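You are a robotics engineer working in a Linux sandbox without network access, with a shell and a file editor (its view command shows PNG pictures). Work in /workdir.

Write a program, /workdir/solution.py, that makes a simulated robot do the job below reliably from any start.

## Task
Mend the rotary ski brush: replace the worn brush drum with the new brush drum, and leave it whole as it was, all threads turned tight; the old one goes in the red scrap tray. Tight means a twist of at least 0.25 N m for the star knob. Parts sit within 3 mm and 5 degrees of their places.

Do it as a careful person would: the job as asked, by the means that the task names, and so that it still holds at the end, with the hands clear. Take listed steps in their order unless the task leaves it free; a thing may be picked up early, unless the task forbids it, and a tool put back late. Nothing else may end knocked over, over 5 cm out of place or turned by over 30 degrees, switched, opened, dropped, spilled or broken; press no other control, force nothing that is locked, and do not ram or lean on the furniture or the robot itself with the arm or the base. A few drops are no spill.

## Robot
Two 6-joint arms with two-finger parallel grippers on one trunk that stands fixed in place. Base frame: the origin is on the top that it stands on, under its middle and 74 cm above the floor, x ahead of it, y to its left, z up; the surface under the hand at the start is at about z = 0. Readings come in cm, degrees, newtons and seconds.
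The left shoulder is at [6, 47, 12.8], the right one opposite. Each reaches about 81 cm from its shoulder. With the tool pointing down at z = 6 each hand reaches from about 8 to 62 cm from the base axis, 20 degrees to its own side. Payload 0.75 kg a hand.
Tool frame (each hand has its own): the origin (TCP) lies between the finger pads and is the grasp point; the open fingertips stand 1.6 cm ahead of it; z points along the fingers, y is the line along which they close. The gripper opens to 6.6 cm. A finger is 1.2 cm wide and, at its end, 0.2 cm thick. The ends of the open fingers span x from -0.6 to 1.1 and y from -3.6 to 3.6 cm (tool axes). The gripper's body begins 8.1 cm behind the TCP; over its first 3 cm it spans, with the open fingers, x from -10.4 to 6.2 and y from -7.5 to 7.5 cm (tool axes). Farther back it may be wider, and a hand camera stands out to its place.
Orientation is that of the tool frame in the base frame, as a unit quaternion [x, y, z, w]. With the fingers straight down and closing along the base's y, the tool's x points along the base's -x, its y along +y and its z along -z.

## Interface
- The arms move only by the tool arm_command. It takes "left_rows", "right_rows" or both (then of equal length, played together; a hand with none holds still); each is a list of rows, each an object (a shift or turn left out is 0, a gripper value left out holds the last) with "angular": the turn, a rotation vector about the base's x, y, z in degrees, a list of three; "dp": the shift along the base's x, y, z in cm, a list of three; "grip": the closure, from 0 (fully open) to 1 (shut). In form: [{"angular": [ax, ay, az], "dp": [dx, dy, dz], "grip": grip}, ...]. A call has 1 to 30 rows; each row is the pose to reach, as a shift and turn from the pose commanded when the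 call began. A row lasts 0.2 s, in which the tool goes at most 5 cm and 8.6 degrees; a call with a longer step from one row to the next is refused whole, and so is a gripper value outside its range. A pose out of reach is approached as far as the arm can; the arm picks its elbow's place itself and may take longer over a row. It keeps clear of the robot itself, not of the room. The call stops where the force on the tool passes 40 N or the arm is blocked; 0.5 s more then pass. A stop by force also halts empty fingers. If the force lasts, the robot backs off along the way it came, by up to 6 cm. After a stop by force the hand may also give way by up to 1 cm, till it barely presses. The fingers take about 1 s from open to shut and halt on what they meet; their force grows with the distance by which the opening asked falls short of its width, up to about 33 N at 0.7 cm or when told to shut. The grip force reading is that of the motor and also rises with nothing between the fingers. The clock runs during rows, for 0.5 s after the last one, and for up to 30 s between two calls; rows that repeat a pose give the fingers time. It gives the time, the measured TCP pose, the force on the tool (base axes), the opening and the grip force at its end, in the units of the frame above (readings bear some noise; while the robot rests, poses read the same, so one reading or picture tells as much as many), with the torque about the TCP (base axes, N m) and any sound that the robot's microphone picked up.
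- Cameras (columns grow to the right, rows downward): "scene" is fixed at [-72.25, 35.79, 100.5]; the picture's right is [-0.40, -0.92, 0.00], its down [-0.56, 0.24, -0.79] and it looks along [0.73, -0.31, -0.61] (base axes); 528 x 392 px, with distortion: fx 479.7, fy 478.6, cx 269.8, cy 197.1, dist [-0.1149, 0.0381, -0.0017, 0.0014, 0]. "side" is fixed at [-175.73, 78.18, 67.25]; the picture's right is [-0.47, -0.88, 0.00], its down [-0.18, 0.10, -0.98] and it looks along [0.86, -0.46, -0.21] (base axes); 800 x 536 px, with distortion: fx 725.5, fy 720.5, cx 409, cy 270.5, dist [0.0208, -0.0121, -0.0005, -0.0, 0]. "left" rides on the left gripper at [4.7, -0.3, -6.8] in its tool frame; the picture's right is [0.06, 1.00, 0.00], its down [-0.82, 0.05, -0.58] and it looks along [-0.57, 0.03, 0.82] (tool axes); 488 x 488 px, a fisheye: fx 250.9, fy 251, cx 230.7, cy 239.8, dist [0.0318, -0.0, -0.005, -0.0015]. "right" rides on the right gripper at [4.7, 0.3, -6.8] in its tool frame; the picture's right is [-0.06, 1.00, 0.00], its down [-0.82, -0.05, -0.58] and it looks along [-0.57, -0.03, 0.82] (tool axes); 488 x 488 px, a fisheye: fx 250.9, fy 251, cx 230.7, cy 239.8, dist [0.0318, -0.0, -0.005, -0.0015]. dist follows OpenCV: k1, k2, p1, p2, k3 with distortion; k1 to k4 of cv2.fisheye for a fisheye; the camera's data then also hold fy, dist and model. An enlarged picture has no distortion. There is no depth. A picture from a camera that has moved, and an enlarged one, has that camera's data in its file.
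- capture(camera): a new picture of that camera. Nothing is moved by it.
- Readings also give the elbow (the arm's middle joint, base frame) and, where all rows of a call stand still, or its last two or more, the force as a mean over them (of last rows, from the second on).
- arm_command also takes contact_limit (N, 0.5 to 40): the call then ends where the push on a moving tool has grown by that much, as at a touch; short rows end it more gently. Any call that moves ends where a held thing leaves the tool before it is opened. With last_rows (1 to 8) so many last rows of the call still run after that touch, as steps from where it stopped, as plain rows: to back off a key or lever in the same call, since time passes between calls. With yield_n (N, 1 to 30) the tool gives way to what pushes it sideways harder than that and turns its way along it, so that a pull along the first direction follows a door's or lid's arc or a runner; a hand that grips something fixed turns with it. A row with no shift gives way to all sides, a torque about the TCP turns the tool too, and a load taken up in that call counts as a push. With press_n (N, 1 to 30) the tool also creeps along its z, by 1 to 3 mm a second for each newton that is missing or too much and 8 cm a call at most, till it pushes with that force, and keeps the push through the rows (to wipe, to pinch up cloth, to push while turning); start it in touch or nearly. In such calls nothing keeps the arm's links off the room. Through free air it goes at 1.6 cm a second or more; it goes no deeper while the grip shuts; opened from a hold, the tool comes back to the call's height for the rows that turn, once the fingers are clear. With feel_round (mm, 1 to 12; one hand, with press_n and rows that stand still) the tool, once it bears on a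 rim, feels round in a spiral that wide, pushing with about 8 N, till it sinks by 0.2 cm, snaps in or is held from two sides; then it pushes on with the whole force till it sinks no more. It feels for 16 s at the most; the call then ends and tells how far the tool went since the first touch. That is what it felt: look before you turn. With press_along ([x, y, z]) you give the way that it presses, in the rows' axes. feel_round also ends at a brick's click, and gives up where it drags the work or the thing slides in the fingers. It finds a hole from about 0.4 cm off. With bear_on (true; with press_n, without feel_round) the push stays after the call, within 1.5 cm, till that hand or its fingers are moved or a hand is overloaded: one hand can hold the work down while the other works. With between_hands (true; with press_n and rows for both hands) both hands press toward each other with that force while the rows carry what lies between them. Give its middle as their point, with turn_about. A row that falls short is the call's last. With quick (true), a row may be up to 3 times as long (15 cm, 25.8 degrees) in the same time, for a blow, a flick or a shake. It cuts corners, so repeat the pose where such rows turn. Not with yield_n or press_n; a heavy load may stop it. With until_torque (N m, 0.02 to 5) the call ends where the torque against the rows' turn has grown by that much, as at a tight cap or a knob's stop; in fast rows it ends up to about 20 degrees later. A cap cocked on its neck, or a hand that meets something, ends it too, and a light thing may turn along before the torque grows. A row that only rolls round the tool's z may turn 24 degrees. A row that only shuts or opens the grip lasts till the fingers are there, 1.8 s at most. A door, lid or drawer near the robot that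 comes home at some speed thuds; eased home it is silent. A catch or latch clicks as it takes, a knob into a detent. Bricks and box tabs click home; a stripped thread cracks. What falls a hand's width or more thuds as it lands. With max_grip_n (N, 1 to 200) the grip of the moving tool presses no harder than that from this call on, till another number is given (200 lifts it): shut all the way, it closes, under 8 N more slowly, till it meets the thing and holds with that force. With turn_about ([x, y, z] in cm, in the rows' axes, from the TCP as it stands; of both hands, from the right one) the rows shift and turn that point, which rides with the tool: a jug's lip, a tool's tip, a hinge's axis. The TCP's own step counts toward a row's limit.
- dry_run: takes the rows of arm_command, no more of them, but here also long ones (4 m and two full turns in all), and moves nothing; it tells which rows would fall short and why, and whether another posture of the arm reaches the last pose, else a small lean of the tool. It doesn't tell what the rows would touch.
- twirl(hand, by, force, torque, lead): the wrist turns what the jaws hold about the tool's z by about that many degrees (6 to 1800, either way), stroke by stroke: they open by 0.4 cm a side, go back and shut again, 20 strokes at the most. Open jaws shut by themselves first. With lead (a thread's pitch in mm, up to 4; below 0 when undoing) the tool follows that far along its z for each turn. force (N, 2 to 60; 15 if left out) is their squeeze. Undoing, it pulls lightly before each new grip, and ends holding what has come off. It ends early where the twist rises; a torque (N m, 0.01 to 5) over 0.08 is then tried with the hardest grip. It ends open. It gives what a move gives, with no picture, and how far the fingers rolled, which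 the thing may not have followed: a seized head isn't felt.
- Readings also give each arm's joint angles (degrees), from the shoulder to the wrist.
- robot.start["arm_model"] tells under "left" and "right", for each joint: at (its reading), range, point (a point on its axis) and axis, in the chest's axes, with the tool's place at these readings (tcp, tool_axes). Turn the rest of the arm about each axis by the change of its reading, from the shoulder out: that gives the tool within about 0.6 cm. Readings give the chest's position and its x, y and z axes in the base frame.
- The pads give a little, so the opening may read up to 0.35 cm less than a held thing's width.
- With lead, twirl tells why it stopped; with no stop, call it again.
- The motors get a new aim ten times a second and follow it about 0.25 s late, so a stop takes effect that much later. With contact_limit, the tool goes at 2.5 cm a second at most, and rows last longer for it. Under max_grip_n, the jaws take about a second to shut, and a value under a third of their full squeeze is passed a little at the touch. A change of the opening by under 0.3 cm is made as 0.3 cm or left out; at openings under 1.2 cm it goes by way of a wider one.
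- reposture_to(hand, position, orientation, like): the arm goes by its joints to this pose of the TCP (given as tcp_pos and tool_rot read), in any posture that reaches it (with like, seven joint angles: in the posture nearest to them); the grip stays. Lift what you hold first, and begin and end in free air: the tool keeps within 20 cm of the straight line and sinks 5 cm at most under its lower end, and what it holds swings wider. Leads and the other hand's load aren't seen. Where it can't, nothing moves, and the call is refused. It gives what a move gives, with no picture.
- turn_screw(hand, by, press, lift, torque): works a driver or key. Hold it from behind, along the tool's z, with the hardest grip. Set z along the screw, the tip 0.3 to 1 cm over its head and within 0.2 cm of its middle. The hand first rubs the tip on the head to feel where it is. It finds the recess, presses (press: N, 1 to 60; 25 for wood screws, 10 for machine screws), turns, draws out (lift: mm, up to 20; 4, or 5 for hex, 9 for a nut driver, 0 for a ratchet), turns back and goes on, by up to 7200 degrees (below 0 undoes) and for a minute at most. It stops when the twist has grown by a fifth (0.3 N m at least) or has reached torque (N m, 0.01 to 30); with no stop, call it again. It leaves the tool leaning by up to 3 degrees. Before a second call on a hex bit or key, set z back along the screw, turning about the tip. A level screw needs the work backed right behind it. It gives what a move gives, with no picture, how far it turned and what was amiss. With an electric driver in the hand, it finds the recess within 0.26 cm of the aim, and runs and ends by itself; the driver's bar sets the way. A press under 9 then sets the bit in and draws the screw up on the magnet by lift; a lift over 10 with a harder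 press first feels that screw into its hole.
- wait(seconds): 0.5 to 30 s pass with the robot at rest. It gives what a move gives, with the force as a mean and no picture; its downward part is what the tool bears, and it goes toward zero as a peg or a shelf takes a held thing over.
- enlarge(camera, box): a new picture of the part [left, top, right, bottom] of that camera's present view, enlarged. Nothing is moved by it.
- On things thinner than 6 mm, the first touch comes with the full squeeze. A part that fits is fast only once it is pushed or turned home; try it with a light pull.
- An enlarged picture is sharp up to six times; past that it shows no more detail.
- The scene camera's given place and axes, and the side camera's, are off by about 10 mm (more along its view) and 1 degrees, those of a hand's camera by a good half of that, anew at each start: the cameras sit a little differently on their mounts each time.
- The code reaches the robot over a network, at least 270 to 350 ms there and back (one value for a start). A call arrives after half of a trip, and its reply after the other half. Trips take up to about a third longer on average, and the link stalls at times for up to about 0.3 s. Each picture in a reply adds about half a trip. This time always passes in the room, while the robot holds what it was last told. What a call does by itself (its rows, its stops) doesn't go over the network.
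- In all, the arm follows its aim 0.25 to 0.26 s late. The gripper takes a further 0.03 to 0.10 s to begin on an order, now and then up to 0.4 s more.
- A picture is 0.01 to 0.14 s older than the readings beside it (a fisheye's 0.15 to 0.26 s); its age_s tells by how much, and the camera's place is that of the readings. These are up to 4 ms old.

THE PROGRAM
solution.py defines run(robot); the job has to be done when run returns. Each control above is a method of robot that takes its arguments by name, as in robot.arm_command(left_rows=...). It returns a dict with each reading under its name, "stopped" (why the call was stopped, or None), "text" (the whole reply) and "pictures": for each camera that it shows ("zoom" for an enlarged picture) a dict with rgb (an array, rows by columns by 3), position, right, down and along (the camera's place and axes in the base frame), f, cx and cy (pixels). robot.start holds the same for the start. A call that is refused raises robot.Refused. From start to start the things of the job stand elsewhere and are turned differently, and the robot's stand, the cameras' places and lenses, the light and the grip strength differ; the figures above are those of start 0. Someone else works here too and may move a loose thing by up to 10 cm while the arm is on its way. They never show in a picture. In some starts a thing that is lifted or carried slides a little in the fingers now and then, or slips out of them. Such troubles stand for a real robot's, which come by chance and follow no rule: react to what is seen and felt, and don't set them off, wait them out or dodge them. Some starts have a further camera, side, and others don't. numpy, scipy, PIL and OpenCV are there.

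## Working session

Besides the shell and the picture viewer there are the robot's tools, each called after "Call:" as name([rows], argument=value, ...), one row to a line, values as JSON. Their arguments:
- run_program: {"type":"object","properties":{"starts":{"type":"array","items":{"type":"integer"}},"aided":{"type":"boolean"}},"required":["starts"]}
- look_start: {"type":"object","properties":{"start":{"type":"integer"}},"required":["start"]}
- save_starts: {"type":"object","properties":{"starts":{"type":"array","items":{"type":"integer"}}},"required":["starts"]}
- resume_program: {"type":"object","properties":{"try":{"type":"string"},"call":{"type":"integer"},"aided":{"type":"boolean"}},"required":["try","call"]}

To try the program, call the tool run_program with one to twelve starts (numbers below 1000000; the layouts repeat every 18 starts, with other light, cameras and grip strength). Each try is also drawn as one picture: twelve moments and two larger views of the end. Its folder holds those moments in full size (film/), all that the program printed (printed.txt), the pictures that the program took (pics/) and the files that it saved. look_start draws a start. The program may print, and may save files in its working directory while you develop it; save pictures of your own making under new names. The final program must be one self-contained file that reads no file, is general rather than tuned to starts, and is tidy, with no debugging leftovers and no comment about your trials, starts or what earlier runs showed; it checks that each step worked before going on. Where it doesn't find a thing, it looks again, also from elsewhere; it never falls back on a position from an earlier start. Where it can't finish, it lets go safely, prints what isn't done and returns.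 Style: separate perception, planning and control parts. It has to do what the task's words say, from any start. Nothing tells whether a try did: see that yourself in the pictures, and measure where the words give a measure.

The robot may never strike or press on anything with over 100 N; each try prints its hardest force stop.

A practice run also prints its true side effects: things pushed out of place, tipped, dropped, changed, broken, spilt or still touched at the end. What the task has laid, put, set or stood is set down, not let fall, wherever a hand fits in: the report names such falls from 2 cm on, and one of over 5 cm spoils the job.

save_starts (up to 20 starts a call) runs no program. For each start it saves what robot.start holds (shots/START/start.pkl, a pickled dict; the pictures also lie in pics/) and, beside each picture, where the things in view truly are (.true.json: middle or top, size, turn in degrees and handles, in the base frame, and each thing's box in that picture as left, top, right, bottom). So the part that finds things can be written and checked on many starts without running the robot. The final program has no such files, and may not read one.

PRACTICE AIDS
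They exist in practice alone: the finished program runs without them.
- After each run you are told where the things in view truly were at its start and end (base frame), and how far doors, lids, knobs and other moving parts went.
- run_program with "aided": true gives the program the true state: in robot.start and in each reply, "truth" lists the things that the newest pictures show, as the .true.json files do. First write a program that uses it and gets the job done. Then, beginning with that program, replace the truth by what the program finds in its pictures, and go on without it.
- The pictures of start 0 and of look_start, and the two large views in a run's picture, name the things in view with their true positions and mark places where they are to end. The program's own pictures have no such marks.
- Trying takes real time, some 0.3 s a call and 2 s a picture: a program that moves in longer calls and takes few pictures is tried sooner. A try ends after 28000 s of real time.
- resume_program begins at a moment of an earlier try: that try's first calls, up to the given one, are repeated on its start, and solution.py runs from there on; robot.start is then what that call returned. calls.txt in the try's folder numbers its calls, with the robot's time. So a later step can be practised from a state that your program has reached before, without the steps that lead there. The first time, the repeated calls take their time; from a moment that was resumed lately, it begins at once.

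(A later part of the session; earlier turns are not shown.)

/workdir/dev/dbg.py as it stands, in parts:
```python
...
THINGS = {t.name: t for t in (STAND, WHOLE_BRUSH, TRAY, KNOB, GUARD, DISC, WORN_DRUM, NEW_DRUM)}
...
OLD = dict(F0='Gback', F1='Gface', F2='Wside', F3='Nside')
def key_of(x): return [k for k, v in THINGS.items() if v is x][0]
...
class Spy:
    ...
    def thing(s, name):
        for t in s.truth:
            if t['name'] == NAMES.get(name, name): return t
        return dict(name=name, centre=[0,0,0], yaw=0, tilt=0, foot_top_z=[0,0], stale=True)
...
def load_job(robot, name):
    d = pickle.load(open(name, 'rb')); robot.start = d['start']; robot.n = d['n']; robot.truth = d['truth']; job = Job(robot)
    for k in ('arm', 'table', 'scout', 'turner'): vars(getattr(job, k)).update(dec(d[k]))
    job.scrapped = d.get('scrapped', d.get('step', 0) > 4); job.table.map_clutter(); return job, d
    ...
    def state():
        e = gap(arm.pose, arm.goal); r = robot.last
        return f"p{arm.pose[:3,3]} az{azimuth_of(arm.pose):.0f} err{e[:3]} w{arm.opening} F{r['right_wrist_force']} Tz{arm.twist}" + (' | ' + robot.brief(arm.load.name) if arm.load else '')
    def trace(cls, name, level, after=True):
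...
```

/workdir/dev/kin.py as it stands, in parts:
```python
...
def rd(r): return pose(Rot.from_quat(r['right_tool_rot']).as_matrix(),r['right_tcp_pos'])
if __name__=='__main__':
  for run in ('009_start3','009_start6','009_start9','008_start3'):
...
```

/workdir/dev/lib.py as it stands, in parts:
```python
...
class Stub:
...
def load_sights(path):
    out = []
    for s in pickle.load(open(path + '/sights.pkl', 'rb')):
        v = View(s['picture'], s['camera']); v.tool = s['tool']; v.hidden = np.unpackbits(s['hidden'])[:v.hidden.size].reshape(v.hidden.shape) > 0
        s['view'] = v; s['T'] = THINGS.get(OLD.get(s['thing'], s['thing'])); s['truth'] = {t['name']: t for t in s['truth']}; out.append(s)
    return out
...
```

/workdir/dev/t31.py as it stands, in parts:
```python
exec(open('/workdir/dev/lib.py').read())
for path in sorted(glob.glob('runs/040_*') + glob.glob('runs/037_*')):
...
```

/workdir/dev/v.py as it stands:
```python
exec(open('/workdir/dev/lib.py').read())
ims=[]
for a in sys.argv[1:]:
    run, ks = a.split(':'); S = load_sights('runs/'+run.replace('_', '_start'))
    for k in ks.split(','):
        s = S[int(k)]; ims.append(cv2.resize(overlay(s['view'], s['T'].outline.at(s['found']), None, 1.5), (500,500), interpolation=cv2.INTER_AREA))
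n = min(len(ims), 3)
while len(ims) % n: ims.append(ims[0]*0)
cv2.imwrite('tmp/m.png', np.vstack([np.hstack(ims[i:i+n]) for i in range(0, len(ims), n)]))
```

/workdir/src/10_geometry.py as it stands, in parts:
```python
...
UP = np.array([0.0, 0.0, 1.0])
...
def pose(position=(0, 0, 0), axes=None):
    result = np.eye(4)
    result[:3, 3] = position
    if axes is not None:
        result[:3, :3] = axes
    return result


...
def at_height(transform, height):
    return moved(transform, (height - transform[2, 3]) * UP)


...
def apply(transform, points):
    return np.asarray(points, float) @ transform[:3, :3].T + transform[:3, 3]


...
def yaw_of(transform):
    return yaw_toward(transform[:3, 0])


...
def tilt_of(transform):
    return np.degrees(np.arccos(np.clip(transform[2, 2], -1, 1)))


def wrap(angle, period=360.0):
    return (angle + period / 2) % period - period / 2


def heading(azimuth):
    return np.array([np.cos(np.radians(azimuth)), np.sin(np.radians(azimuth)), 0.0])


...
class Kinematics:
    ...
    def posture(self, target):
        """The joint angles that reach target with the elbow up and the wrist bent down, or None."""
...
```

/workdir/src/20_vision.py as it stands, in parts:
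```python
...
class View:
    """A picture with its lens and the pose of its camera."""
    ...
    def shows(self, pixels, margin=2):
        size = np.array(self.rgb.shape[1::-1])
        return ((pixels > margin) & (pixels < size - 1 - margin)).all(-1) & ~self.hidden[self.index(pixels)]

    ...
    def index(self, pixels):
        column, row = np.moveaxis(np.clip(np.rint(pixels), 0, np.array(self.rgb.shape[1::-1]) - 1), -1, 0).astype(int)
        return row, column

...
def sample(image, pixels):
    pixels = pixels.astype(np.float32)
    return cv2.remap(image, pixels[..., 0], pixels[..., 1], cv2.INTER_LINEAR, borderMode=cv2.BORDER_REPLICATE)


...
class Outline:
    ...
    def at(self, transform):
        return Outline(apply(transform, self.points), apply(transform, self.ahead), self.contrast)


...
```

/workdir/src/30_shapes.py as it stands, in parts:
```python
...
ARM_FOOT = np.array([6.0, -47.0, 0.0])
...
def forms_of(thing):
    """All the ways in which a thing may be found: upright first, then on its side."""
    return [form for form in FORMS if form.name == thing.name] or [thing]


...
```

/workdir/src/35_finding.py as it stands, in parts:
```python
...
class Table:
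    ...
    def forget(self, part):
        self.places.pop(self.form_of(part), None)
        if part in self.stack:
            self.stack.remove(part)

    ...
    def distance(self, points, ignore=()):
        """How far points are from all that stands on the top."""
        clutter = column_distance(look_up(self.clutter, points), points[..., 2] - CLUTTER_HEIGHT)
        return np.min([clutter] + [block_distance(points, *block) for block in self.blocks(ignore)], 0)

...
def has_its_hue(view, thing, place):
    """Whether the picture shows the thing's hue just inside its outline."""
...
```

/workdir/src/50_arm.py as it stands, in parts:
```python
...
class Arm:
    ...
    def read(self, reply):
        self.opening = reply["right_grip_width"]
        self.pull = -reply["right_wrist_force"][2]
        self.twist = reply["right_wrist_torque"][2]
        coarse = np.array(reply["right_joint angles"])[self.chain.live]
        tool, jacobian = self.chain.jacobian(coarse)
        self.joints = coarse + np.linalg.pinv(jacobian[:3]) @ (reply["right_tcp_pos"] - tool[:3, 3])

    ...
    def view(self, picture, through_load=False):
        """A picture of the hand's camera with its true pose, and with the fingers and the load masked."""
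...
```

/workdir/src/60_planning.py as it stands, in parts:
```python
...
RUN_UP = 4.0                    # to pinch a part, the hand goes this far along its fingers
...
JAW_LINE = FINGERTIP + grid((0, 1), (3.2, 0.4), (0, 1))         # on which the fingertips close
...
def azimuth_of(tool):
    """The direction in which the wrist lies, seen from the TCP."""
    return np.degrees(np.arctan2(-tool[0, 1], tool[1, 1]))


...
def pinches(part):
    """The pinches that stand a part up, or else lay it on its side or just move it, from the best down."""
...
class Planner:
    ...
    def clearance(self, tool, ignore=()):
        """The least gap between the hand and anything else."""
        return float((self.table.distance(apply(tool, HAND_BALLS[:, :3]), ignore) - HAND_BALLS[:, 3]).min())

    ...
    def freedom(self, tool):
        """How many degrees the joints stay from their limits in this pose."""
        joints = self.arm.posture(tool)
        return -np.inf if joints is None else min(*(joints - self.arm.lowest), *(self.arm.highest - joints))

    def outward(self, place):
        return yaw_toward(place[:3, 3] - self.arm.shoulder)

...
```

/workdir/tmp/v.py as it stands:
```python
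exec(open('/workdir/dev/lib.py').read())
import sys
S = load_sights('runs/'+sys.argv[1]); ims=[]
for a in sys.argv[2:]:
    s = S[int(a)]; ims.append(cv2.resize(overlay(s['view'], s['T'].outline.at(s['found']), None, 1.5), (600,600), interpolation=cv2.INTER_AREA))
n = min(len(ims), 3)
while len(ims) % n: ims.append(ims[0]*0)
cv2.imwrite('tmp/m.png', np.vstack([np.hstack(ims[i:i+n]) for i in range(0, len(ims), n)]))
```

Call:
run_program(starts=[157,158,159,160,161,162,163,164,165,166], aided=true)

```text
start 157: the program ran to its end; ended at 773 s after 380 calls; force stops 0; side effects: sb worn was dropped, not set down; picture: runs/041_start157/film.png
truly, at the start (base frame, cm): new brush drum middle [47.9, -27.9, 3.5], turned 111.0 degrees; clamp disc middle [10.6, -16.3, 10.4], turned -45.0 degrees; dust guard middle [11.5, -15.4, 7.8], turned -45.0 degrees; star knob middle [10.6, -16.3, 13.5], turned -45.0 degrees; worn brush drum middle [10.6, -16.3, 6.3], turned -45.0 degrees; scrap top [23.4, -30.3, 0.4], turned -27.0 degrees; red scrap tray middle [23.4, -30.3, 1.5], turned -27.0 degrees; brush stand middle [10.6, -16.3, 6.6], turned -45.0 degrees
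truly, at the end (base frame, cm): new brush drum middle [48.0, -27.0, 3.5], turned 113.0 degrees; clamp disc middle [26.2, -12.2, 0.6], turned -69.0 degrees; dust guard middle [38.9, -55.4, 4.6], turned -148.0 degrees; star knob middle [38.7, -38.8, 1.2], turned -128.0 degrees; worn brush drum middle [14.7, -25.9, 3.1], turned -14.0 degrees; scrap top [23.6, -30.3, 0.4], turned -28.0 degrees; brush stand middle [10.6, -16.3, 6.6], turned -45.0 degrees; red scrap tray middle [23.6, -30.3, 1.5], turned -28.0 degrees
Trouble: the dust guard slipped out of the fingers
Trouble: the dust guard slipped out of the fingers
Trouble: the worn drum slipped out of the fingers
Trouble: the hand has no room to pinch the worn drum
Trouble: the hand has no room to pinch the worn drum
Trouble: the hand has no room to pinch the worn drum
Trouble: the hand has no room to pinch the worn drum
Trouble: the hand has no room to pinch the worn drum
Trouble: the hand has no room to pinch the worn drum
Trouble: the hand has no room to pinch the worn drum
Trouble: the hand has no room to pinch the worn drum
Trouble: the hand has no room to pinch the worn drum
Trouble: the hand has no room to pinch the worn drum
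Trouble: the hand has no room to pinch the worn drum
NOT DONE put the worn drum in the scrap tray
gave up 380 772.6

start 158: the program ran to its end; ended at 1131 s after 629 calls; force stops 0; side effects: none; picture: runs/041_start158/film.png
truly, at the start (base frame, cm): new brush drum middle [21.9, -6.1, 3.5], turned 61.0 degrees; clamp disc middle [10.6, -16.3, 10.4], turned -45.0 degrees; dust guard middle [11.5, -15.4, 7.8], turned -45.0 degrees; star knob middle [10.6, -16.3, 13.5], turned -45.0 degrees; worn brush drum middle [10.6, -16.3, 6.3], turned -45.0 degrees; scrap top [25.4, -32.7, 0.4], turned 122.0 degrees; red scrap tray middle [25.4, -32.7, 1.5], turned 122.0 degrees; brush stand middle [10.6, -16.3, 6.6], turned -45.0 degrees
truly, at the end (base frame, cm): new brush drum middle [10.6, -16.2, 6.3], turned 14.0 degrees; clamp disc middle [10.7, -16.2, 10.4], turned -48.0 degrees; dust guard middle [11.4, -15.4, 7.8], turned -45.0 degrees; star knob middle [10.6, -16.3, 14.3], turned -94.0 degrees; worn brush drum middle [25.5, -32.7, 3.9], turned -85.0 degrees; scrap top [25.4, -32.7, 0.4], turned 122.0 degrees; brush stand middle [10.6, -16.3, 6.6], turned -45.0 degrees; red scrap tray middle [25.4, -32.7, 1.5], turned 122.0 degrees
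Trouble: the dust guard slipped out of the fingers
Trouble: the clamp disc slipped out of the fingers
Trouble: the new drum slipped out of the fingers
Trouble: the clamp disc slipped out of the fingers
Trouble: the star knob slipped out of the fingers
done 629 1129.9

start 159: the program ran to its end; ended at 3972 s after 990 calls; force stops 0; side effects: none; picture: runs/041_start159/film.png
truly, at the start (base frame, cm): new brush drum middle [33.0, -26.3, 3.5], turned -31.0 degrees; clamp disc middle [7.1, -12.7, 10.4], turned -45.0 degrees; dust guard middle [7.9, -11.9, 7.8], turned -45.0 degrees; star knob middle [7.1, -12.7, 13.5], turned -45.0 degrees; worn brush drum middle [7.1, -12.7, 6.3], turned -45.0 degrees; scrap top [20.5, -33.1, 0.4], turned -32.0 degrees; red scrap tray middle [20.5, -33.1, 1.5], turned -32.0 degrees
truly, at the end (base frame, cm): new brush drum middle [33.0, -26.3, 3.5], turned -31.0 degrees; clamp disc middle [7.1, -12.7, 10.4], turned -45.0 degrees; dust guard middle [7.9, -11.9, 7.8], turned -45.0 degrees; star knob middle [38.5, -29.3, 1.2], turned 69.0 degrees; worn brush drum middle [7.1, -12.7, 6.3], turned -45.0 degrees; scrap top [20.5, -33.1, 0.4], turned -32.0 degrees; brush stand middle [7.1, -12.7, 6.6], turned -45.0 degrees; leaflet middle [39.1, 2.8, 13.3], turned -34.0 degrees; red scrap tray middle [20.5, -33.1, 1.5], turned -32.0 degrees
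Trouble: the star knob slipped out of the fingers
Trouble: the dust guard is not seen on the shaft
Trouble: the dust guard is not to be seen
Trouble: the dust guard is not to be seen
Trouble: the dust guard is not to be seen
Trouble: the dust guard is not to be seen
Trouble: the dust guard is not to be seen
Trouble: the dust guard is not to be seen
Trouble: the dust guard is not to be seen
Trouble: the dust guard is not to be seen
Trouble: the dust guard is not to be seen
Trouble: the dust guard is not to be seen
Trouble: the dust guard is not to be seen
NOT DONE take off the dust guard
gave up 990 3970.8

start 160: the program ran to its end; ended at 4771 s after 1265 calls; force stops 0; side effects: none; picture: runs/041_start160/film.png
truly, at the start (base frame, cm): new brush drum middle [6.1, -32.8, 3.5], turned -57.0 degrees; clamp disc middle [7.1, -12.7, 10.4], turned -45.0 degrees; dust guard middle [7.9, -11.9, 7.8], turned -45.0 degrees; star knob middle [7.1, -12.7, 13.5], turned -45.0 degrees; worn brush drum middle [7.1, -12.7, 6.3], turned -45.0 degrees; scrap top [26.9, -20.0, 0.4], turned -141.0 degrees; red scrap tray middle [26.9, -20.0, 1.5], turned -141.0 degrees
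truly, at the end (base frame, cm): new brush drum middle [6.1, -32.8, 3.5], turned -57.0 degrees; clamp disc middle [7.1, -12.7, 10.4], turned -45.0 degrees; dust guard middle [7.7, -11.8, 9.8], turned -35.0 degrees; star knob middle [36.8, -42.0, 1.2], turned -165.0 degrees; worn brush drum middle [7.1, -12.7, 6.3], turned -45.0 degrees; scrap top [26.8, -20.1, 0.4], turned -142.0 degrees; brush stand middle [7.1, -12.7, 6.6], turned -45.0 degrees; red scrap tray middle [26.8, -20.1, 1.5], turned -142.0 degrees
Trouble: the star knob slipped out of the fingers
Trouble: the dust guard slipped out of the fingers
Trouble: the arm was stopped on its way
Trouble: the dust guard is not to be seen
Trouble: the dust guard is not to be seen
Trouble: the dust guard is not to be seen
Trouble: the dust guard is not to be seen
Trouble: the dust guard is not to be seen
Trouble: the dust guard is not to be seen
Trouble: the dust guard is not to be seen
Trouble: the dust guard is not to be seen
Trouble: the dust guard is not to be seen
Trouble: the dust guard is not to be seen
NOT DONE take off the dust guard
gave up 1265 4770.0

start 161: the program ran to its end; ended at 1288 s after 655 calls; force stops 0; side effects: none; picture: runs/041_start161/film.png
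truly, at the start (base frame, cm): new brush drum middle [27.2, -15.3, 3.5], turned 5.0 degrees; clamp disc middle [10.6, -16.3, 10.4], turned -45.0 degrees; dust guard middle [11.5, -15.4, 7.8], turned -45.0 degrees; star knob middle [10.6, -16.3, 13.5], turned -45.0 degrees; worn brush drum middle [10.6, -16.3, 6.3], turned -45.0 degrees; scrap top [27.0, -37.8, 0.4], turned 24.0 degrees; red scrap tray middle [27.0, -37.8, 1.5], turned 24.0 degrees; brush stand middle [10.6, -16.3, 6.6], turned -45.0 degrees; leaflet middle [34.1, 1.6, 13.3], turned -41.0 degrees
truly, at the end (base frame, cm): new brush drum middle [10.5, -16.3, 6.3], turned -164.0 degrees; clamp disc middle [10.5, -16.4, 10.4], turned -56.0 degrees; dust guard middle [11.3, -15.5, 7.8], turned -45.0 degrees; star knob middle [10.5, -16.3, 14.3], turned -114.0 degrees; worn brush drum middle [27.0, -37.5, 3.9], turned -118.0 degrees; scrap top [27.0, -37.8, 0.4], turned 24.0 degrees; brush stand middle [10.5, -16.3, 6.6], turned -44.0 degrees; leaflet middle [34.5, 2.1, 13.3], turned -40.0 degrees; red scrap tray middle [27.0, -37.8, 1.5], turned 24.0 degrees
Trouble: the star knob slipped out of the fingers
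Trouble: the dust guard slipped out of the fingers
Trouble: the worn drum slipped out of the fingers
Trouble: the new drum slipped out of the fingers
Trouble: the clamp disc slipped out of the fingers
Trouble: the clamp disc slipped out of the fingers
done 655 1286.4

start 162: the program ran to its end; ended at 678 s after 320 calls; force stops 0; side effects: none; picture: runs/041_start162/film.png
truly, at the start (base frame, cm): new brush drum middle [12.2, 0.0, 3.5], turned -148.0 degrees; clamp disc middle [3.5, -16.3, 10.4], turned -45.0 degrees; dust guard middle [4.4, -15.4, 7.8], turned -45.0 degrees; star knob middle [3.5, -16.3, 13.5], turned -45.0 degrees; worn brush drum middle [3.5, -16.3, 6.3], turned -45.0 degrees; scrap top [31.1, -26.8, 0.4], turned 177.0 degrees; red scrap tray middle [31.1, -26.8, 1.5], turned 177.0 degrees
truly, at the end (base frame, cm): new brush drum middle [12.2, 0.0, 3.5], turned -148.0 degrees; clamp disc middle [3.5, -16.2, 10.4], turned -44.0 degrees; dust guard middle [24.7, -3.7, 2.4], turned 41.0 degrees; star knob middle [37.2, -53.3, 1.2], turned 171.0 degrees; worn brush drum middle [3.5, -16.2, 6.3], turned -45.0 degrees; scrap top [31.1, -26.8, 0.4], turned 177.0 degrees; leaflet middle [45.2, -7.3, 13.3], turned -51.0 degrees; red scrap tray middle [31.1, -26.8, 1.5], turned 177.0 degrees; brush stand middle [3.5, -16.2, 6.6], turned -45.0 degrees
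Trouble: the star knob slipped out of the fingers
Trouble: the dust guard slipped out of the fingers
Trouble: the hand has no room to pinch the dust guard
Trouble: the hand has no room to pinch the dust guard
Trouble: the hand has no room to pinch the dust guard
Trouble: the hand has no room to pinch the dust guard
Trouble: the hand has no room to pinch the dust guard
Trouble: the hand has no room to pinch the dust guard
Trouble: the hand has no room to pinch the dust guard
Trouble: the hand has no room to pinch the dust guard
Trouble: the hand has no room to pinch the dust guard
Trouble: the hand has no room to pinch the dust guard
Trouble: the hand has no room to pinch the dust guard
NOT DONE take off the dust guard
gave up 320 677.7

start 163: the program ran to its end; ended at 1128 s after 568 calls; force stops 1, the hardest at 40 N; side effects: sb scrap is still touched; picture: runs/041_start163/film.png
truly, at the start (base frame, cm): new brush drum middle [32.2, -25.2, 3.5], turned 38.0 degrees; clamp disc middle [7.1, -12.7, 10.4], turned -45.0 degrees; dust guard middle [7.9, -11.9, 7.8], turned -45.0 degrees; star knob middle [7.1, -12.7, 13.5], turned -45.0 degrees; worn brush drum middle [7.1, -12.7, 6.3], turned -45.0 degrees; scrap top [19.6, -33.8, 0.4], turned -115.0 degrees; red scrap tray middle [19.6, -33.8, 1.5], turned -115.0 degrees
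truly, at the end (base frame, cm): new brush drum middle [7.1, -12.8, 6.3], turned 75.0 degrees; clamp disc middle [14.8, -22.6, 0.6], turned -118.0 degrees; dust guard middle [38.5, -52.4, 4.6], turned -86.0 degrees; star knob middle [57.7, -11.4, 1.3], turned 120.0 degrees; worn brush drum middle [19.5, -33.6, 3.9], turned 41.0 degrees; scrap top [19.6, -33.8, 0.4], turned -114.0 degrees; red scrap tray middle [19.6, -33.8, 1.5], turned -114.0 degrees; brush stand middle [7.1, -12.7, 6.6], turned -45.0 degrees; leaflet middle [40.2, 1.2, 13.3], turned -66.0 degrees
Trouble: the star knob slipped out of the fingers
Trouble: the dust guard slipped out of the fingers
Trouble: the clamp disc slipped out of the fingers
Trouble: the clamp disc has tipped
Trouble: the worn drum slipped out of the fingers
Trouble: the new drum slipped out of the fingers
Trouble: the clamp disc slipped out of the fingers
Trouble: the fingers met something over the clamp disc
Trouble: the fingers met something over the clamp disc
Trouble: the arm was stopped on its way
Trouble: the fingers met something over the clamp disc
Trouble: the fingers met something over the clamp disc
Trouble: the fingers met something over the clamp disc
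Trouble: the fingers met something over the clamp disc
Trouble: the fingers met something over the clamp disc
Trouble: the fingers met something over the clamp disc
Trouble: the fingers met something over the clamp disc
Trouble: the fingers met something over the clamp disc
NOT DONE fit the clamp disc
gave up 568 1128.1

start 164: the program ran to its end; ended at 719 s after 326 calls; force stops 0; side effects: none; picture: runs/041_start164/film.png
truly, at the start (base frame, cm): new brush drum middle [49.7, -30.4, 3.5], turned 180.0 degrees; clamp disc middle [10.6, -16.3, 10.4], turned -45.0 degrees; dust guard middle [11.5, -15.4, 7.8], turned -45.0 degrees; star knob middle [10.6, -16.3, 13.5], turned -45.0 degrees; worn brush drum middle [10.6, -16.3, 6.3], turned -45.0 degrees; scrap top [34.3, -25.2, 0.4], turned 67.0 degrees; red scrap tray middle [34.3, -25.2, 1.5], turned 67.0 degrees; brush stand middle [10.6, -16.3, 6.6], turned -45.0 degrees
truly, at the end (base frame, cm): new brush drum middle [49.7, -30.4, 3.5], turned 180.0 degrees; clamp disc middle [10.6, -16.3, 10.4], turned -44.0 degrees; dust guard middle [24.6, -42.0, 2.4], turned -80.0 degrees; star knob middle [37.5, -53.7, 1.2], turned -70.0 degrees; worn brush drum middle [10.6, -16.3, 6.3], turned -45.0 degrees; scrap top [34.3, -25.2, 0.4], turned 67.0 degrees; red scrap tray middle [34.3, -25.2, 1.5], turned 67.0 degrees; brush stand middle [10.6, -16.3, 6.6], turned -45.0 degrees
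Trouble: the star knob slipped out of the fingers
Trouble: the dust guard slipped out of the fingers
Trouble: the hand has no room to pinch the dust guard
Trouble: the hand has no room to pinch the dust guard
Trouble: the hand has no room to pinch the dust guard
Trouble: the hand has no room to pinch the dust guard
Trouble: the hand has no room to pinch the dust guard
Trouble: the hand has no room to pinch the dust guard
Trouble: the hand has no room to pinch the dust guard
Trouble: the hand has no room to pinch the dust guard
Trouble: the hand has no room to pinch the dust guard
Trouble: the hand has no room to pinch the dust guard
Trouble: the hand has no room to pinch the dust guard
NOT DONE take off the dust guard
gave up 326 718.2

start 165: the program ran to its end; ended at 861 s after 646 calls; force stops 0; side effects: sb drum is still touched; sb worn was dropped, not set down; picture: runs/041_start165/film.png
truly, at the start (base frame, cm): new brush drum middle [16.2, -36.3, 3.5], turned 112.0 degrees; clamp disc middle [3.5, -16.3, 10.4], turned -45.0 degrees; dust guard middle [4.4, -15.4, 7.8], turned -45.0 degrees; star knob middle [3.5, -16.3, 13.5], turned -45.0 degrees; worn brush drum middle [3.5, -16.3, 6.3], turned -45.0 degrees; scrap top [24.4, -24.6, 0.4], turned 66.0 degrees; red scrap tray middle [24.4, -24.6, 1.5], turned 66.0 degrees
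truly, at the end (base frame, cm): new brush drum middle [12.4, -34.1, 2.7], turned 90.0 degrees; clamp disc middle [37.7, -26.2, 0.6], turned -87.0 degrees; dust guard middle [38.4, -53.6, 4.6], turned -149.0 degrees; star knob middle [37.7, -40.3, 1.2], turned 17.0 degrees; worn brush drum middle [25.0, -24.5, 3.9], turned -59.0 degrees; scrap top [24.5, -24.6, 0.4], turned 66.0 degrees; red scrap tray middle [24.5, -24.6, 1.5], turned 66.0 degrees; brush stand middle [3.6, -16.3, 6.6], turned -45.0 degrees; leaflet middle [41.3, -4.0, 13.3], turned -38.0 degrees
Trouble: the star knob slipped out of the fingers
Trouble: the worn drum slipped out of the fingers
Trouble: the new drum slipped out of the fingers
Trouble: the hand has no room to pinch the new drum
Trouble: the hand has no room to pinch the new drum
Trouble: the hand has no room to pinch the new drum
Trouble: the hand has no room to pinch the new drum
Trouble: the hand has no room to pinch the new drum
Trouble: the hand has no room to pinch the new drum
Trouble: the hand has no room to pinch the new drum
Trouble: the hand has no room to pinch the new drum
Trouble: the hand has no room to pinch the new drum
Trouble: the hand has no room to pinch the new drum
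Trouble: the hand has no room to pinch the new drum
NOT DONE fit the new drum
gave up 646 850.8

start 166: the program ran to its end; ended at 1046 s after 525 calls; force stops 0; side effects: none; picture: runs/041_start166/film.png
truly, at the start (base frame, cm): new brush drum middle [17.5, -20.1, 3.5], turned 9.0 degrees; clamp disc middle [3.5, -16.3, 10.4], turned -45.0 degrees; dust guard middle [4.4, -15.4, 7.8], turned -45.0 degrees; star knob middle [3.5, -16.3, 13.5], turned -45.0 degrees; worn brush drum middle [3.5, -16.3, 6.3], turned -45.0 degrees; scrap top [52.3, -27.9, 0.4], turned 60.0 degrees; red scrap tray middle [52.3, -27.9, 1.5], turned 60.0 degrees; leaflet middle [32.8, 7.0, 13.3], turned -36.0 degrees
truly, at the end (base frame, cm): new brush drum middle [25.4, -2.5, 2.7], turned 50.0 degrees; clamp disc middle [36.1, -52.7, 0.6], turned -164.0 degrees; dust guard middle [36.7, -39.9, 4.6], turned -118.0 degrees; star knob middle [19.3, -35.6, 1.2], turned -154.0 degrees; worn brush drum middle [52.4, -28.2, 3.9], turned 110.0 degrees; scrap top [52.3, -27.9, 0.4], turned 60.0 degrees; leaflet middle [32.8, 7.1, 13.3], turned -36.0 degrees; brush stand middle [3.5, -16.2, 6.6], turned -45.0 degrees; red scrap tray middle [52.3, -27.9, 1.5], turned 60.0 degrees
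Trouble: the star knob slipped out of the fingers
Trouble: the clamp disc slipped out of the fingers
Trouble: the clamp disc slipped out of the fingers
Trouble: the worn drum slipped out of the fingers
Trouble: the new drum slipped out of the fingers
Trouble: the hand has no room to pinch the new drum
Trouble: the hand has no room to pinch the new drum
Trouble: the hand has no room to pinch the new drum
Trouble: the hand has no room to pinch the new drum
Trouble: the hand has no room to pinch the new drum
Trouble: the hand has no room to pinch the new drum
Trouble: the hand has no room to pinch the new drum
Trouble: the hand has no room to pinch the new drum
Trouble: the hand has no room to pinch the new drum
Trouble: the hand has no room to pinch the new drum
Trouble: the hand has no room to pinch the new drum
NOT DONE fit the new drum
gave up 525 1045.0
```

```bash
cd /workdir; cat > dev/t32.py <<'EOF'
exec(open('/workdir/dev/lib.py').read())
lean = lambda t: np.degrees(np.arctan2(-(t[:3,2] @ heading(azimuth_of(t))), -t[2,2]))
def stuck(run):
    path = 'runs/' + run.replace('_', '_start'); r = Stub(); r.n = 0
    states = sorted(glob.glob(path + '/state[1-8].pkl')); job, d = load_job(r, states[-1]); S = load_sights(path)
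    s = [s for s in S if s['q'] > 0.64 and isinstance(s['T'], Part) and s['T'].fallen][-1]; F = s['T']; P = forms_of(F)[0]
    job.table.forget(P); job.table.places[F] = s['found']; job.arm.joints = job.arm.posture(s['view'].tool)
    return job, F
if __name__ == '__main__' and len(sys.argv) > 1 and sys.argv[0].endswith('t32.py'):
  for run in sys.argv[1:]:
    job, F = stuck(run); pl, table = job.planner, job.table; place = table.places[F]
    print(run, key_of(F), place[:3,3], f'yaw {yaw_of(place):.0f} tilt {tilt_of(place):.0f} outward {pl.outward(place):.0f} reach {np.linalg.norm(place[:2,3]-ARM_FOOT[:2]):.0f}')
    rows = []
    for p in pinches(F):
        tool = place @ p.tool; back = tool @ pose(-RUN_UP*UP)
        rows.append((key_of(p.form)[:5], round(p.merit), round(wrap(azimuth_of(tool)-pl.outward(tool))), round(lean(tool)), round(min(pl.clearance(tool,[F]), pl.clearance(back,[F])),1), round(table.distance(apply(tool, JAW_LINE), [F]).min(),1), round(min(pl.freedom(tool), pl.freedom(back), 99),0), round(min(pl.freedom(at_height(tool,24)), pl.freedom(at_height(back,24)), 99),0)))
    print('   form merit side lean clear jaw free free24'); print('   ' + ' | '.join(' '.join(map(str, r)) for r in sorted(rows, key=lambda r: -min(r[4]*3, r[6], r[7]))[:8]))
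EOF
python dev/t32.py 041_157 041_162 041_164 041_165 041_166; grep -c "fall short" runs/041_start1{57,62,64,65,66}/log.txt; python - <<'EOF'
import pickle, re, collections
for s in (157,162,164,165,166):
    L = pickle.load(open(f'/workdir/runs/041_start{s}/calls.pkl','rb'))
    T = [re.sub(r'[-\d.]+', '#', r['text'])[:230] for n,k,r in L[-60:] if n=='dry_run' and 'fall short' in r['text']]
    print(s, collections.Counter(T).most_common(2))
EOF
```

```text
041_157 Wside [ 13.86 -25.53   0.66] yaw -123 tilt 9 outward 70 reach 23
   form merit side lean clear jaw free free24
   worn  4 166 -43 -0.2 -0.1 7.0 3.0 | worn  3 -13 43 -0.2 -0.1 9.0 3.0 | Wside -24 -13 2 -0.3 -0.1 2.0 2.0 | Wside -24 166 -2 -0.3 -0.1 2.0 2.0 | Wside -24 -13 13 -0.3 -0.2 5.0 5.0 | Wside -24 166 -13 -0.3 -0.2 5.0 5.0 | Wside -24 -13 -8 -0.3 -0.1 -1.0 -1.0 | Wside -24 166 8 -0.3 -0.1 -1.0 -1.0
041_162 Gface [25.42 -4.75  0.31] yaw -50 tilt 8 outward 65 reach 47
   form merit side lean clear jaw free free24
   dust  8 69 -34 -6.1 0.7 30.0 30.0 | dust  8 -110 34 -6.2 0.7 31.0 29.0 | dust  9 70 -44 -6.6 0.7 34.0 31.0 | dust  8 -110 44 -6.6 0.7 35.0 31.0 | dust  5 -111 4 -6.6 0.7 19.0 17.0 | dust  7 -110 24 -6.7 0.7 27.0 27.0 | dust  7 69 -24 -6.9 0.7 26.0 26.0 | dust  6 -110 14 -7.1 0.7 23.0 22.0
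041_164 Gface [ 23.97 -42.36  -0.05] yaw -171 tilt 3 outward 15 reach 19
   form merit side lean clear jaw free free24
   dust  6 -6 -14 -2.5 4.6 12.0 37.0 | dust  5 174 4 -3.5 4.5 -3.0 -2.0 | dust  7 -6 -24 -4.5 4.7 6.0 42.0 | dust  6 173 14 -5.9 4.6 -1.0 -0.0 | dust  8 -6 -34 -6.2 4.8 -0.0 25.0 | dust  8 173 34 -7.9 4.8 -0.0 10.0 | dust  7 173 24 -8.1 4.7 5.0 4.0 | dust  8 173 44 -8.1 4.9 -178.0 -96.0
041_165 Nside [ 11.72 -34.19   0.11] yaw -179 tilt 5 outward 66 reach 14
   form merit side lean clear jaw free free24
   Nside -24 -61 0 1.1 1.9 11.0 11.0 | Nside -24 -61 10 1.1 1.8 21.0 21.0 | Nside -24 118 -10 1.0 1.8 20.0 20.0 | Nside -24 -60 20 1.0 1.7 29.0 19.0 | Nside -24 118 -20 1.0 1.7 28.0 19.0 | new d 3 -60 30 0.9 1.5 33.0 15.0 | Nside -24 118 0 0.9 1.9 10.0 10.0 | Nside -25 118 -30 0.9 1.5 25.0 14.0
041_166 Nside [27.52 -2.57 -0.16] yaw -41 tilt 14 outward 64 reach 49
   form merit side lean clear jaw free free24
   Nside -20 -103 21 -2.4 -0.7 21.0 21.0 | Nside -20 -103 11 -2.5 -0.8 17.0 17.0 | Nside -20 76 -21 -2.5 -0.7 20.0 20.0 | Nside -24 -106 1 -2.5 -0.7 9.0 9.0 | Nside -20 -104 -10 -2.6 -0.8 6.0 6.0 | Nside -20 76 -11 -2.6 -0.8 16.0 16.0 | Nside -20 76 10 -2.6 -0.8 6.0 6.0 | Nside -21 76 -31 -2.6 -0.7 25.0 25.0
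runs/041_start157/log.txt:0
runs/041_start162/log.txt:0
runs/041_start164/log.txt:0
runs/041_start165/log.txt:0
runs/041_start166/log.txt:0
157 []
162 []
164 []
165 [("right hand would fall short: row #, # (row #: the arm would meet the robot's body; short by # cm and # degrees; no clear posture reaches the last pose from here)", 17), ('right hand would fall short: row #, #, #, #, #, #, # (row #: joint # at its end (# is at the shoulder); short by # cm and # degrees; no clear posture reaches the last pose from here)', 10)]
166 []
```

```bash
cd /workdir; grep -B12 -A12 "guard is not seen on the shaft" runs/041_start159/log.txt | grep -v "follow   p" | cut -c1-200 | head -40; echo; grep -A26 "dust guard slipped" runs/041_start160/log.txt | cut -c1-200
```

```text
 [154 372.3] inspect stand
    [156 386.8] follow  7  p[  7.05 -12.87  18.52] az0 err[-0.19  0.03  0.02] w6.61 F[3.1, 5.8, 0.2] Tz-0.03 
   sight#25 stand q0.92 [  7.25 -12.93  -0.02] y-45.3 t0.0 d [ 0.01 -0.02 -0.01] | stand [7.1, -12.7, 6.6] y-45.0 t0 f0.0 0.1s 
[157 386.8] remove star knob
==== step 2 at call 157
[157 386.8] remove dust guard
 [157 386.8] take_off dust guard
 [157 386.8] inspect stand
    [159 389.3] follow  7  p[  7.21 -13.01  18.48] az0 err[-0.04 -0.08 -0.02] w6.61 F[1.1, 4.0, -0.8] Tz-0.05 
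   sight#26 stand q0.92 [  7.24 -12.89  -0.04] y-45.4 t0.0 d [-0.01  0.03 -0.01] | stand [7.1, -12.7, 6.6] y-45.0 t0 f0.0 0.2s 
   sight#27 dust guard q0.97 [  7.25 -12.94   3.15] y-45.3 t0.0 d [ 0.01 -0.05 -0.05] | dust guard [7.9, -11.9, 7.8] y-45.0 t0 f3.2 0.4s NONE
   sight#28 dust guard q0.98 [  7.25 -12.94   3.15] y-45.3 t0.0 d [ 0.01 -0.05 -0.05] | dust guard [7.9, -11.9, 7.8] y-45.0 t0 f3.2 0.1s NONE
!!!! MISHAP 161 389.3 the dust guard is not seen on the shaft p[  7.21 -13.01  18.48] az0 err[-0.04 -0.08 -0.02] w6.61 F[1.1, 4.0, -0.8] Tz-0.05
[161 389.3] recover 
    [162 392.3] follow  7 1  p[  7.21 -13.06  18.99] az-0 err[-0.   -0.05 -0.01] w6.61 F[-0.9, -0.3, -4.5] Tz0.01 
    [163 393.4] grip 7  p[  7.22 -13.05  19.03] az-0 err[ 0.01 -0.04  0.03] w6.61 F[-0.5, -0.4, -3.5] Tz0.0 
[163 393.4] look_for dust guard 
 [163 393.4] inspect stand
    [165 396.0] follow  7  p[  7.22 -12.95  18.58] az-20 err[-0.03 -0.06  0.08] w6.61 F[2.8, 6.4, 0.5] Tz0.13 
   sight#29 stand q0.89 [  7.25 -12.95  -0.04] y-45.4 t0.0 d [ 0.   -0.05 -0.  ] | stand [7.1, -12.7, 6.6] y-45.0 t0 f0.0 0.1s 
   sight#30 dust guard q0.93 [  7.26 -12.96   3.13] y-45.3 t0.0 d [ 0.01 -0.01 -0.07] | dust guard [7.9, -11.9, 7.8] y-45.0 t0 f3.2 0.4s NONE
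   sight#31 dust guard q0.93 [  7.26 -12.96   3.14] y-45.3 t0.0 d [ 0.01 -0.01 -0.06] | dust guard [7.9, -11.9, 7.8] y-45.0 t0 f3.2 0.1s NONE
 [167 396.0] search dust guard
    [169 400.3] follow    p[  7.23 -13.03  30.23] az-0 err[ 0.02 -0.02  0.23] w6.61 F[-2.4, -5.3, -4.5] Tz-0.05 
   find dust guard [(7.3, -12.6, -40), (17.3, -29.5, -123), (21.8, -30.3, -87), (24.9, -33.7, 147)] | dust guard [7.9, -11.9, 7.8] y-45.0 t0 f3.2 1.1s

!!!! MISHAP 241 551.9 the dust guard slipped out of the fingers p[ 17.62 -18.04  26.95] az-17 err[-9.66 20.69 14.35] w0.0 F[4.8, 4.8, 1.9] Tz-0.02
[241 551.9] recover 
    [242 554.8] follow  3 1  p[ 17.59 -18.08  26.96] az-17 err[-0.03 -0.04  0.01] w3.0 F[1.4, 1.8, -1.4] Tz0.02 
    [243 556.2] grip 7  p[ 17.6  -18.12  27.01] az-17 err[-0.02 -0.08  0.06] w6.59 F[2.2, 3.2, -1.6] Tz-0.09 
[243 556.2] look_for dust guard 
 [243 556.2] inspect stand
    [245 559.0] follow  7  p[  7.06 -12.99  18.68] az0 err[-0.08 -0.25  0.18] w6.59 F[-0.4, -0.9, 2.3] Tz-0.07 
   sight#37 stand q0.58 [  7.17 -12.74   0.09] y-45.1 t0.0 d [ 0.03 -0.    0.02] | stand [7.1, -12.7, 6.6] y-45.0 t0 f0.0 0.2s 
   sight#38 dust guard q0.19 [  7.41 -12.36   3.92] y-31.9 t0.0 d [0.25 0.38 0.72] | dust guard [7.7, -11.8, 9.8] y-35.0 t8 f4.9 0.7s NONE
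   sight#39 dust guard q0.16 [  7.4  -12.58   3.23] y-34.3 t0.0 d [0.23 0.15 0.03] | dust guard [7.7, -11.8, 9.8] y-35.0 t8 f4.9 0.1s NONE
 [247 559.0] search dust guard
    [249 563.8] follow    p[ 17.94 -17.89  30.26] az-19 err[0.32 0.15 0.26] w6.59 F[0.0, 0.3, -4.0] Tz0.04 
   find dust guard [(47.2, -55.8, 1), (8.0, -11.6, 179), (30.2, -19.4, -54), (27.5, -16.6, 38)] | dust guard [7.7, -11.8, 9.8] y-35.0 t8 f4.9 2.0s
    [252 568.9] follow    p[ 11.81 -11.76  21.89] az-0 err[-0.15 -0.2  -0.11] w6.59 F[0.9, 0.1, 2.8] Tz-0.01 
   sight#40 dust guard q0.31 [  7.18 -12.69   1.74] y-69.3 t0.0 d [-0.78 -1.12 -0.06] | dust guard [7.7, -11.8, 9.8] y-35.0 t8 f4.9 5.4s NONE
   sight#41 Gback q0.29 [  6.85 -11.42   1.66] y157.2 t7.5 d [-1.11  0.14 -0.14] | dust guard [7.7, -11.8, 9.8] y-35.0 t8 f4.9 4.5s NONE
   sight#42 Gface q0.32 [  5.65 -12.09   0.74] y151.4 t6.1 d [-2.31 -0.52 -1.06] | dust guard [7.7, -11.8, 9.8] y-35.0 t8 f4.9 4.7s NONE
    [255 587.4] follow    p[ 33.46 -21.83  21.83] az-40 err[ 0.18  0.1  -0.17] w6.59 F[-6.6, -2.9, -1.8] Tz0.08 
   sight#43 dust guard q0.29 [ 29.3  -18.76   0.53] y25.7 t0.0 d [-0.92  0.6   0.13] | dust guard [7.7, -11.8, 9.8] y-35.0 t8 f4.9 4.8s NONE
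   sight#44 Gback q0.50 [ 30.24 -19.19   0.84] y128.4 t1.8 d [0.02 0.17 0.44] | dust guard [7.7, -11.8, 9.8] y-35.0 t8 f4.9 4.0s NONE
   sight#45 Gface q0.35 [ 28.71 -17.12   1.23] y128.8 t2.1 d [-1.5   2.25  0.83] | dust guard [7.7, -11.8, 9.8] y-35.0 t8 f4.9 4.6s NONE
    [258 603.3] follow    p[ 30.54 -19.07  21.7 ] az-40 err[-0.02  0.06 -0.3 ] w6.59 F[7.5, 4.3, 1.0] Tz0.12 
   sight#46 dust guard q0.28 [ 28.62 -18.     0.  ] y15.6 t0.0 d [ 1.12 -1.44 -0.4 ] | dust guard [7.7, -11.8, 9.8] y-35.0 t8 f4.9 4.2s NONE
   sight#47 Gback q0.38 [ 28.17 -17.05  -0.44] y-141.7 t6.5 d [ 0.67 -0.49 -0.84] | dust guard [7.7, -11.8, 9.8] y-35.0 t8 f4.9 4.0s NONE
   sight#48 Gface q0.39 [ 27.13 -16.89   1.01] y-142.3 t8.1 d [-0.37 -0.33  0.61] | dust guard [7.7, -11.8, 9.8] y-35.0 t8 f4.9 4.5s NONE
    [260 619.3] follow    p[ 38.2  -40.35  31.96] az-90 err[ 0.2  -0.35 -0.04] w6.59 F[0.5, 0.9, -3.5] Tz0.03 
   find dust guard [(-12.8, 0.7, -16), (19.2, -61.7, 12), (10.9, -17.3, -36), (4.2, -9.4, 124)] | dust guard [7.7, -11.8, 9.8] y-35.0 t8 f4.9 2.0s
```

```bash
cd /workdir; cat > dev/t33.py <<'EOF'
exec(open('/workdir/dev/lib.py').read())
S = load_sights('runs/041_start159'); s = S[27]; view, thing, place = s['view'], s['T'], s['found']
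hue = thing.outline.contrast[0]; outline = thing.outline[(thing.outline.contrast == hue).all(1)].at(place)
pixels, _, outward = view.trace(outline.points, outline.ahead); inside = sample(view.tone, (pixels - 4 * outward)[None])[0]
print(np.percentile(inside @ hue, [10, 40, 50, 90]), np.exp(np.median(inside, 0)) - 12, view.shows(pixels).mean(), has_its_hue(view, thing, place), s['k'], place[2,3]-s['guess'][2,3])
EOF
python dev/t33.py; python dev/v.py 041_159:27,26 041_160:38
```

```text
[-0.39 -0.28 -0.27 -0.21] [244.59 221.57 170.61] 1.0 False {'reach': 0.5, 'rise': 0.8} -0.05046798587165835bash: 12218 Killed                     python dev/v.py 041_159:27,26 041_160:38
```

View /workdir/tmp/m.png

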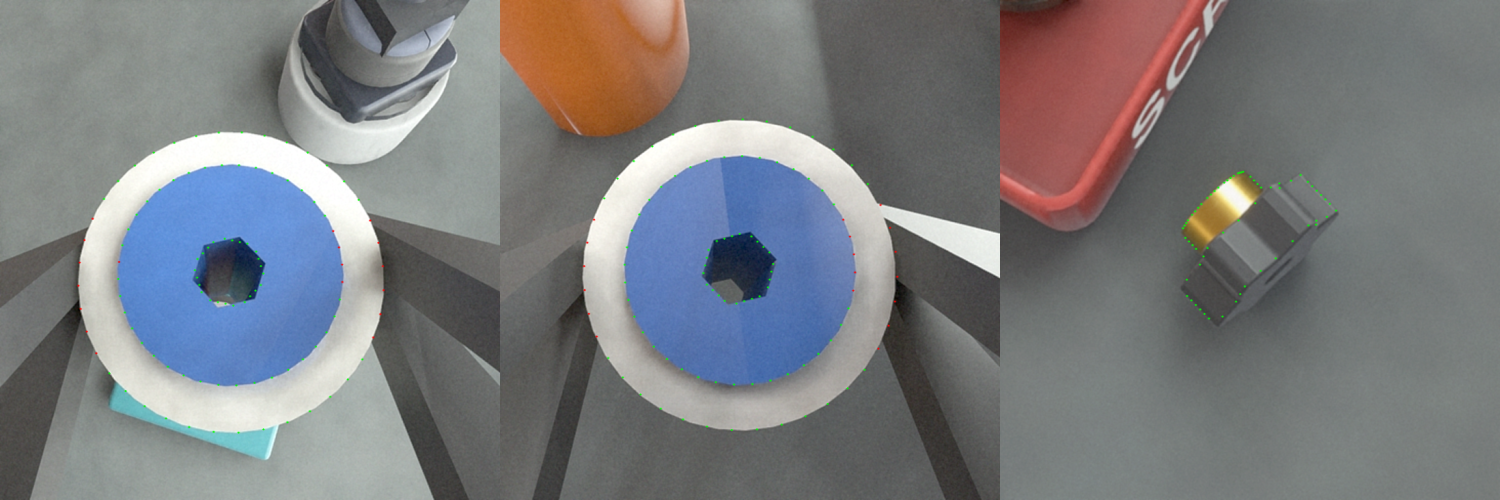

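```bash
cd /workdir; sed -n 19,40p dev/lib.py; ls -la runs/041_start159/sights.pkl runs/041_start160/sights.pkl; du -sh runs
```

```text
def load_sights(path):
    out = []
    for s in pickle.load(open(path + '/sights.pkl', 'rb')):
        v = View(s['picture'], s['camera']); v.tool = s['tool']; v.hidden = np.unpackbits(s['hidden'])[:v.hidden.size].reshape(v.hidden.shape) > 0
        s['view'] = v; s['T'] = THINGS.get(OLD.get(s['thing'], s['thing'])); s['truth'] = {t['name']: t for t in s['truth']}; out.append(s)
    return out
def layout_truth(s):
    t = dict(shot(s % 18)[1]); k = s % 18
    t['brush stand'] = dict(centre=[3.5,-16.3,6.6] if k in (0,3,4,11) else [7.1,-12.7,6.6] if k in (1,15,16) else [10.6,-16.3,6.6], yaw=-45)
    return t
-rw-r--r-- 1 agent agent 188916303 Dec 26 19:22 runs/041_start159/sights.pkl
-rw-r--r-- 1 agent agent 232747584 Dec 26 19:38 runs/041_start160/sights.pkl
11G	runs
```

```bash
cd /workdir; python - <<'EOF'
import re
s = open('dev/lib.py').read()
a = s.index('def load_sights'); b = s.index('def layout_truth')
s = s[:a] + '''class Lazy(dict):
    def __missing__(s, k):
        v = View(s['picture'], s['camera']); v.tool = s['tool']; v.hidden = np.unpackbits(s['hidden'])[:v.hidden.size].reshape(v.hidden.shape) > 0
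        return v
def load_sights(path):
    out = []
    for s in pickle.load(open(path + '/sights.pkl', 'rb')):
        s = Lazy(s); s['T'] = THINGS.get(OLD.get(s['thing'], s['thing'])); s['truth'] = {t['name']: t for t in s['truth']}; out.append(s)
    return out
''' + s[b:]
open('dev/lib.py','w').write(s)
EOF
python dev/v.py 041_159:27,26 041_160:38
```

```text
(no output)
```

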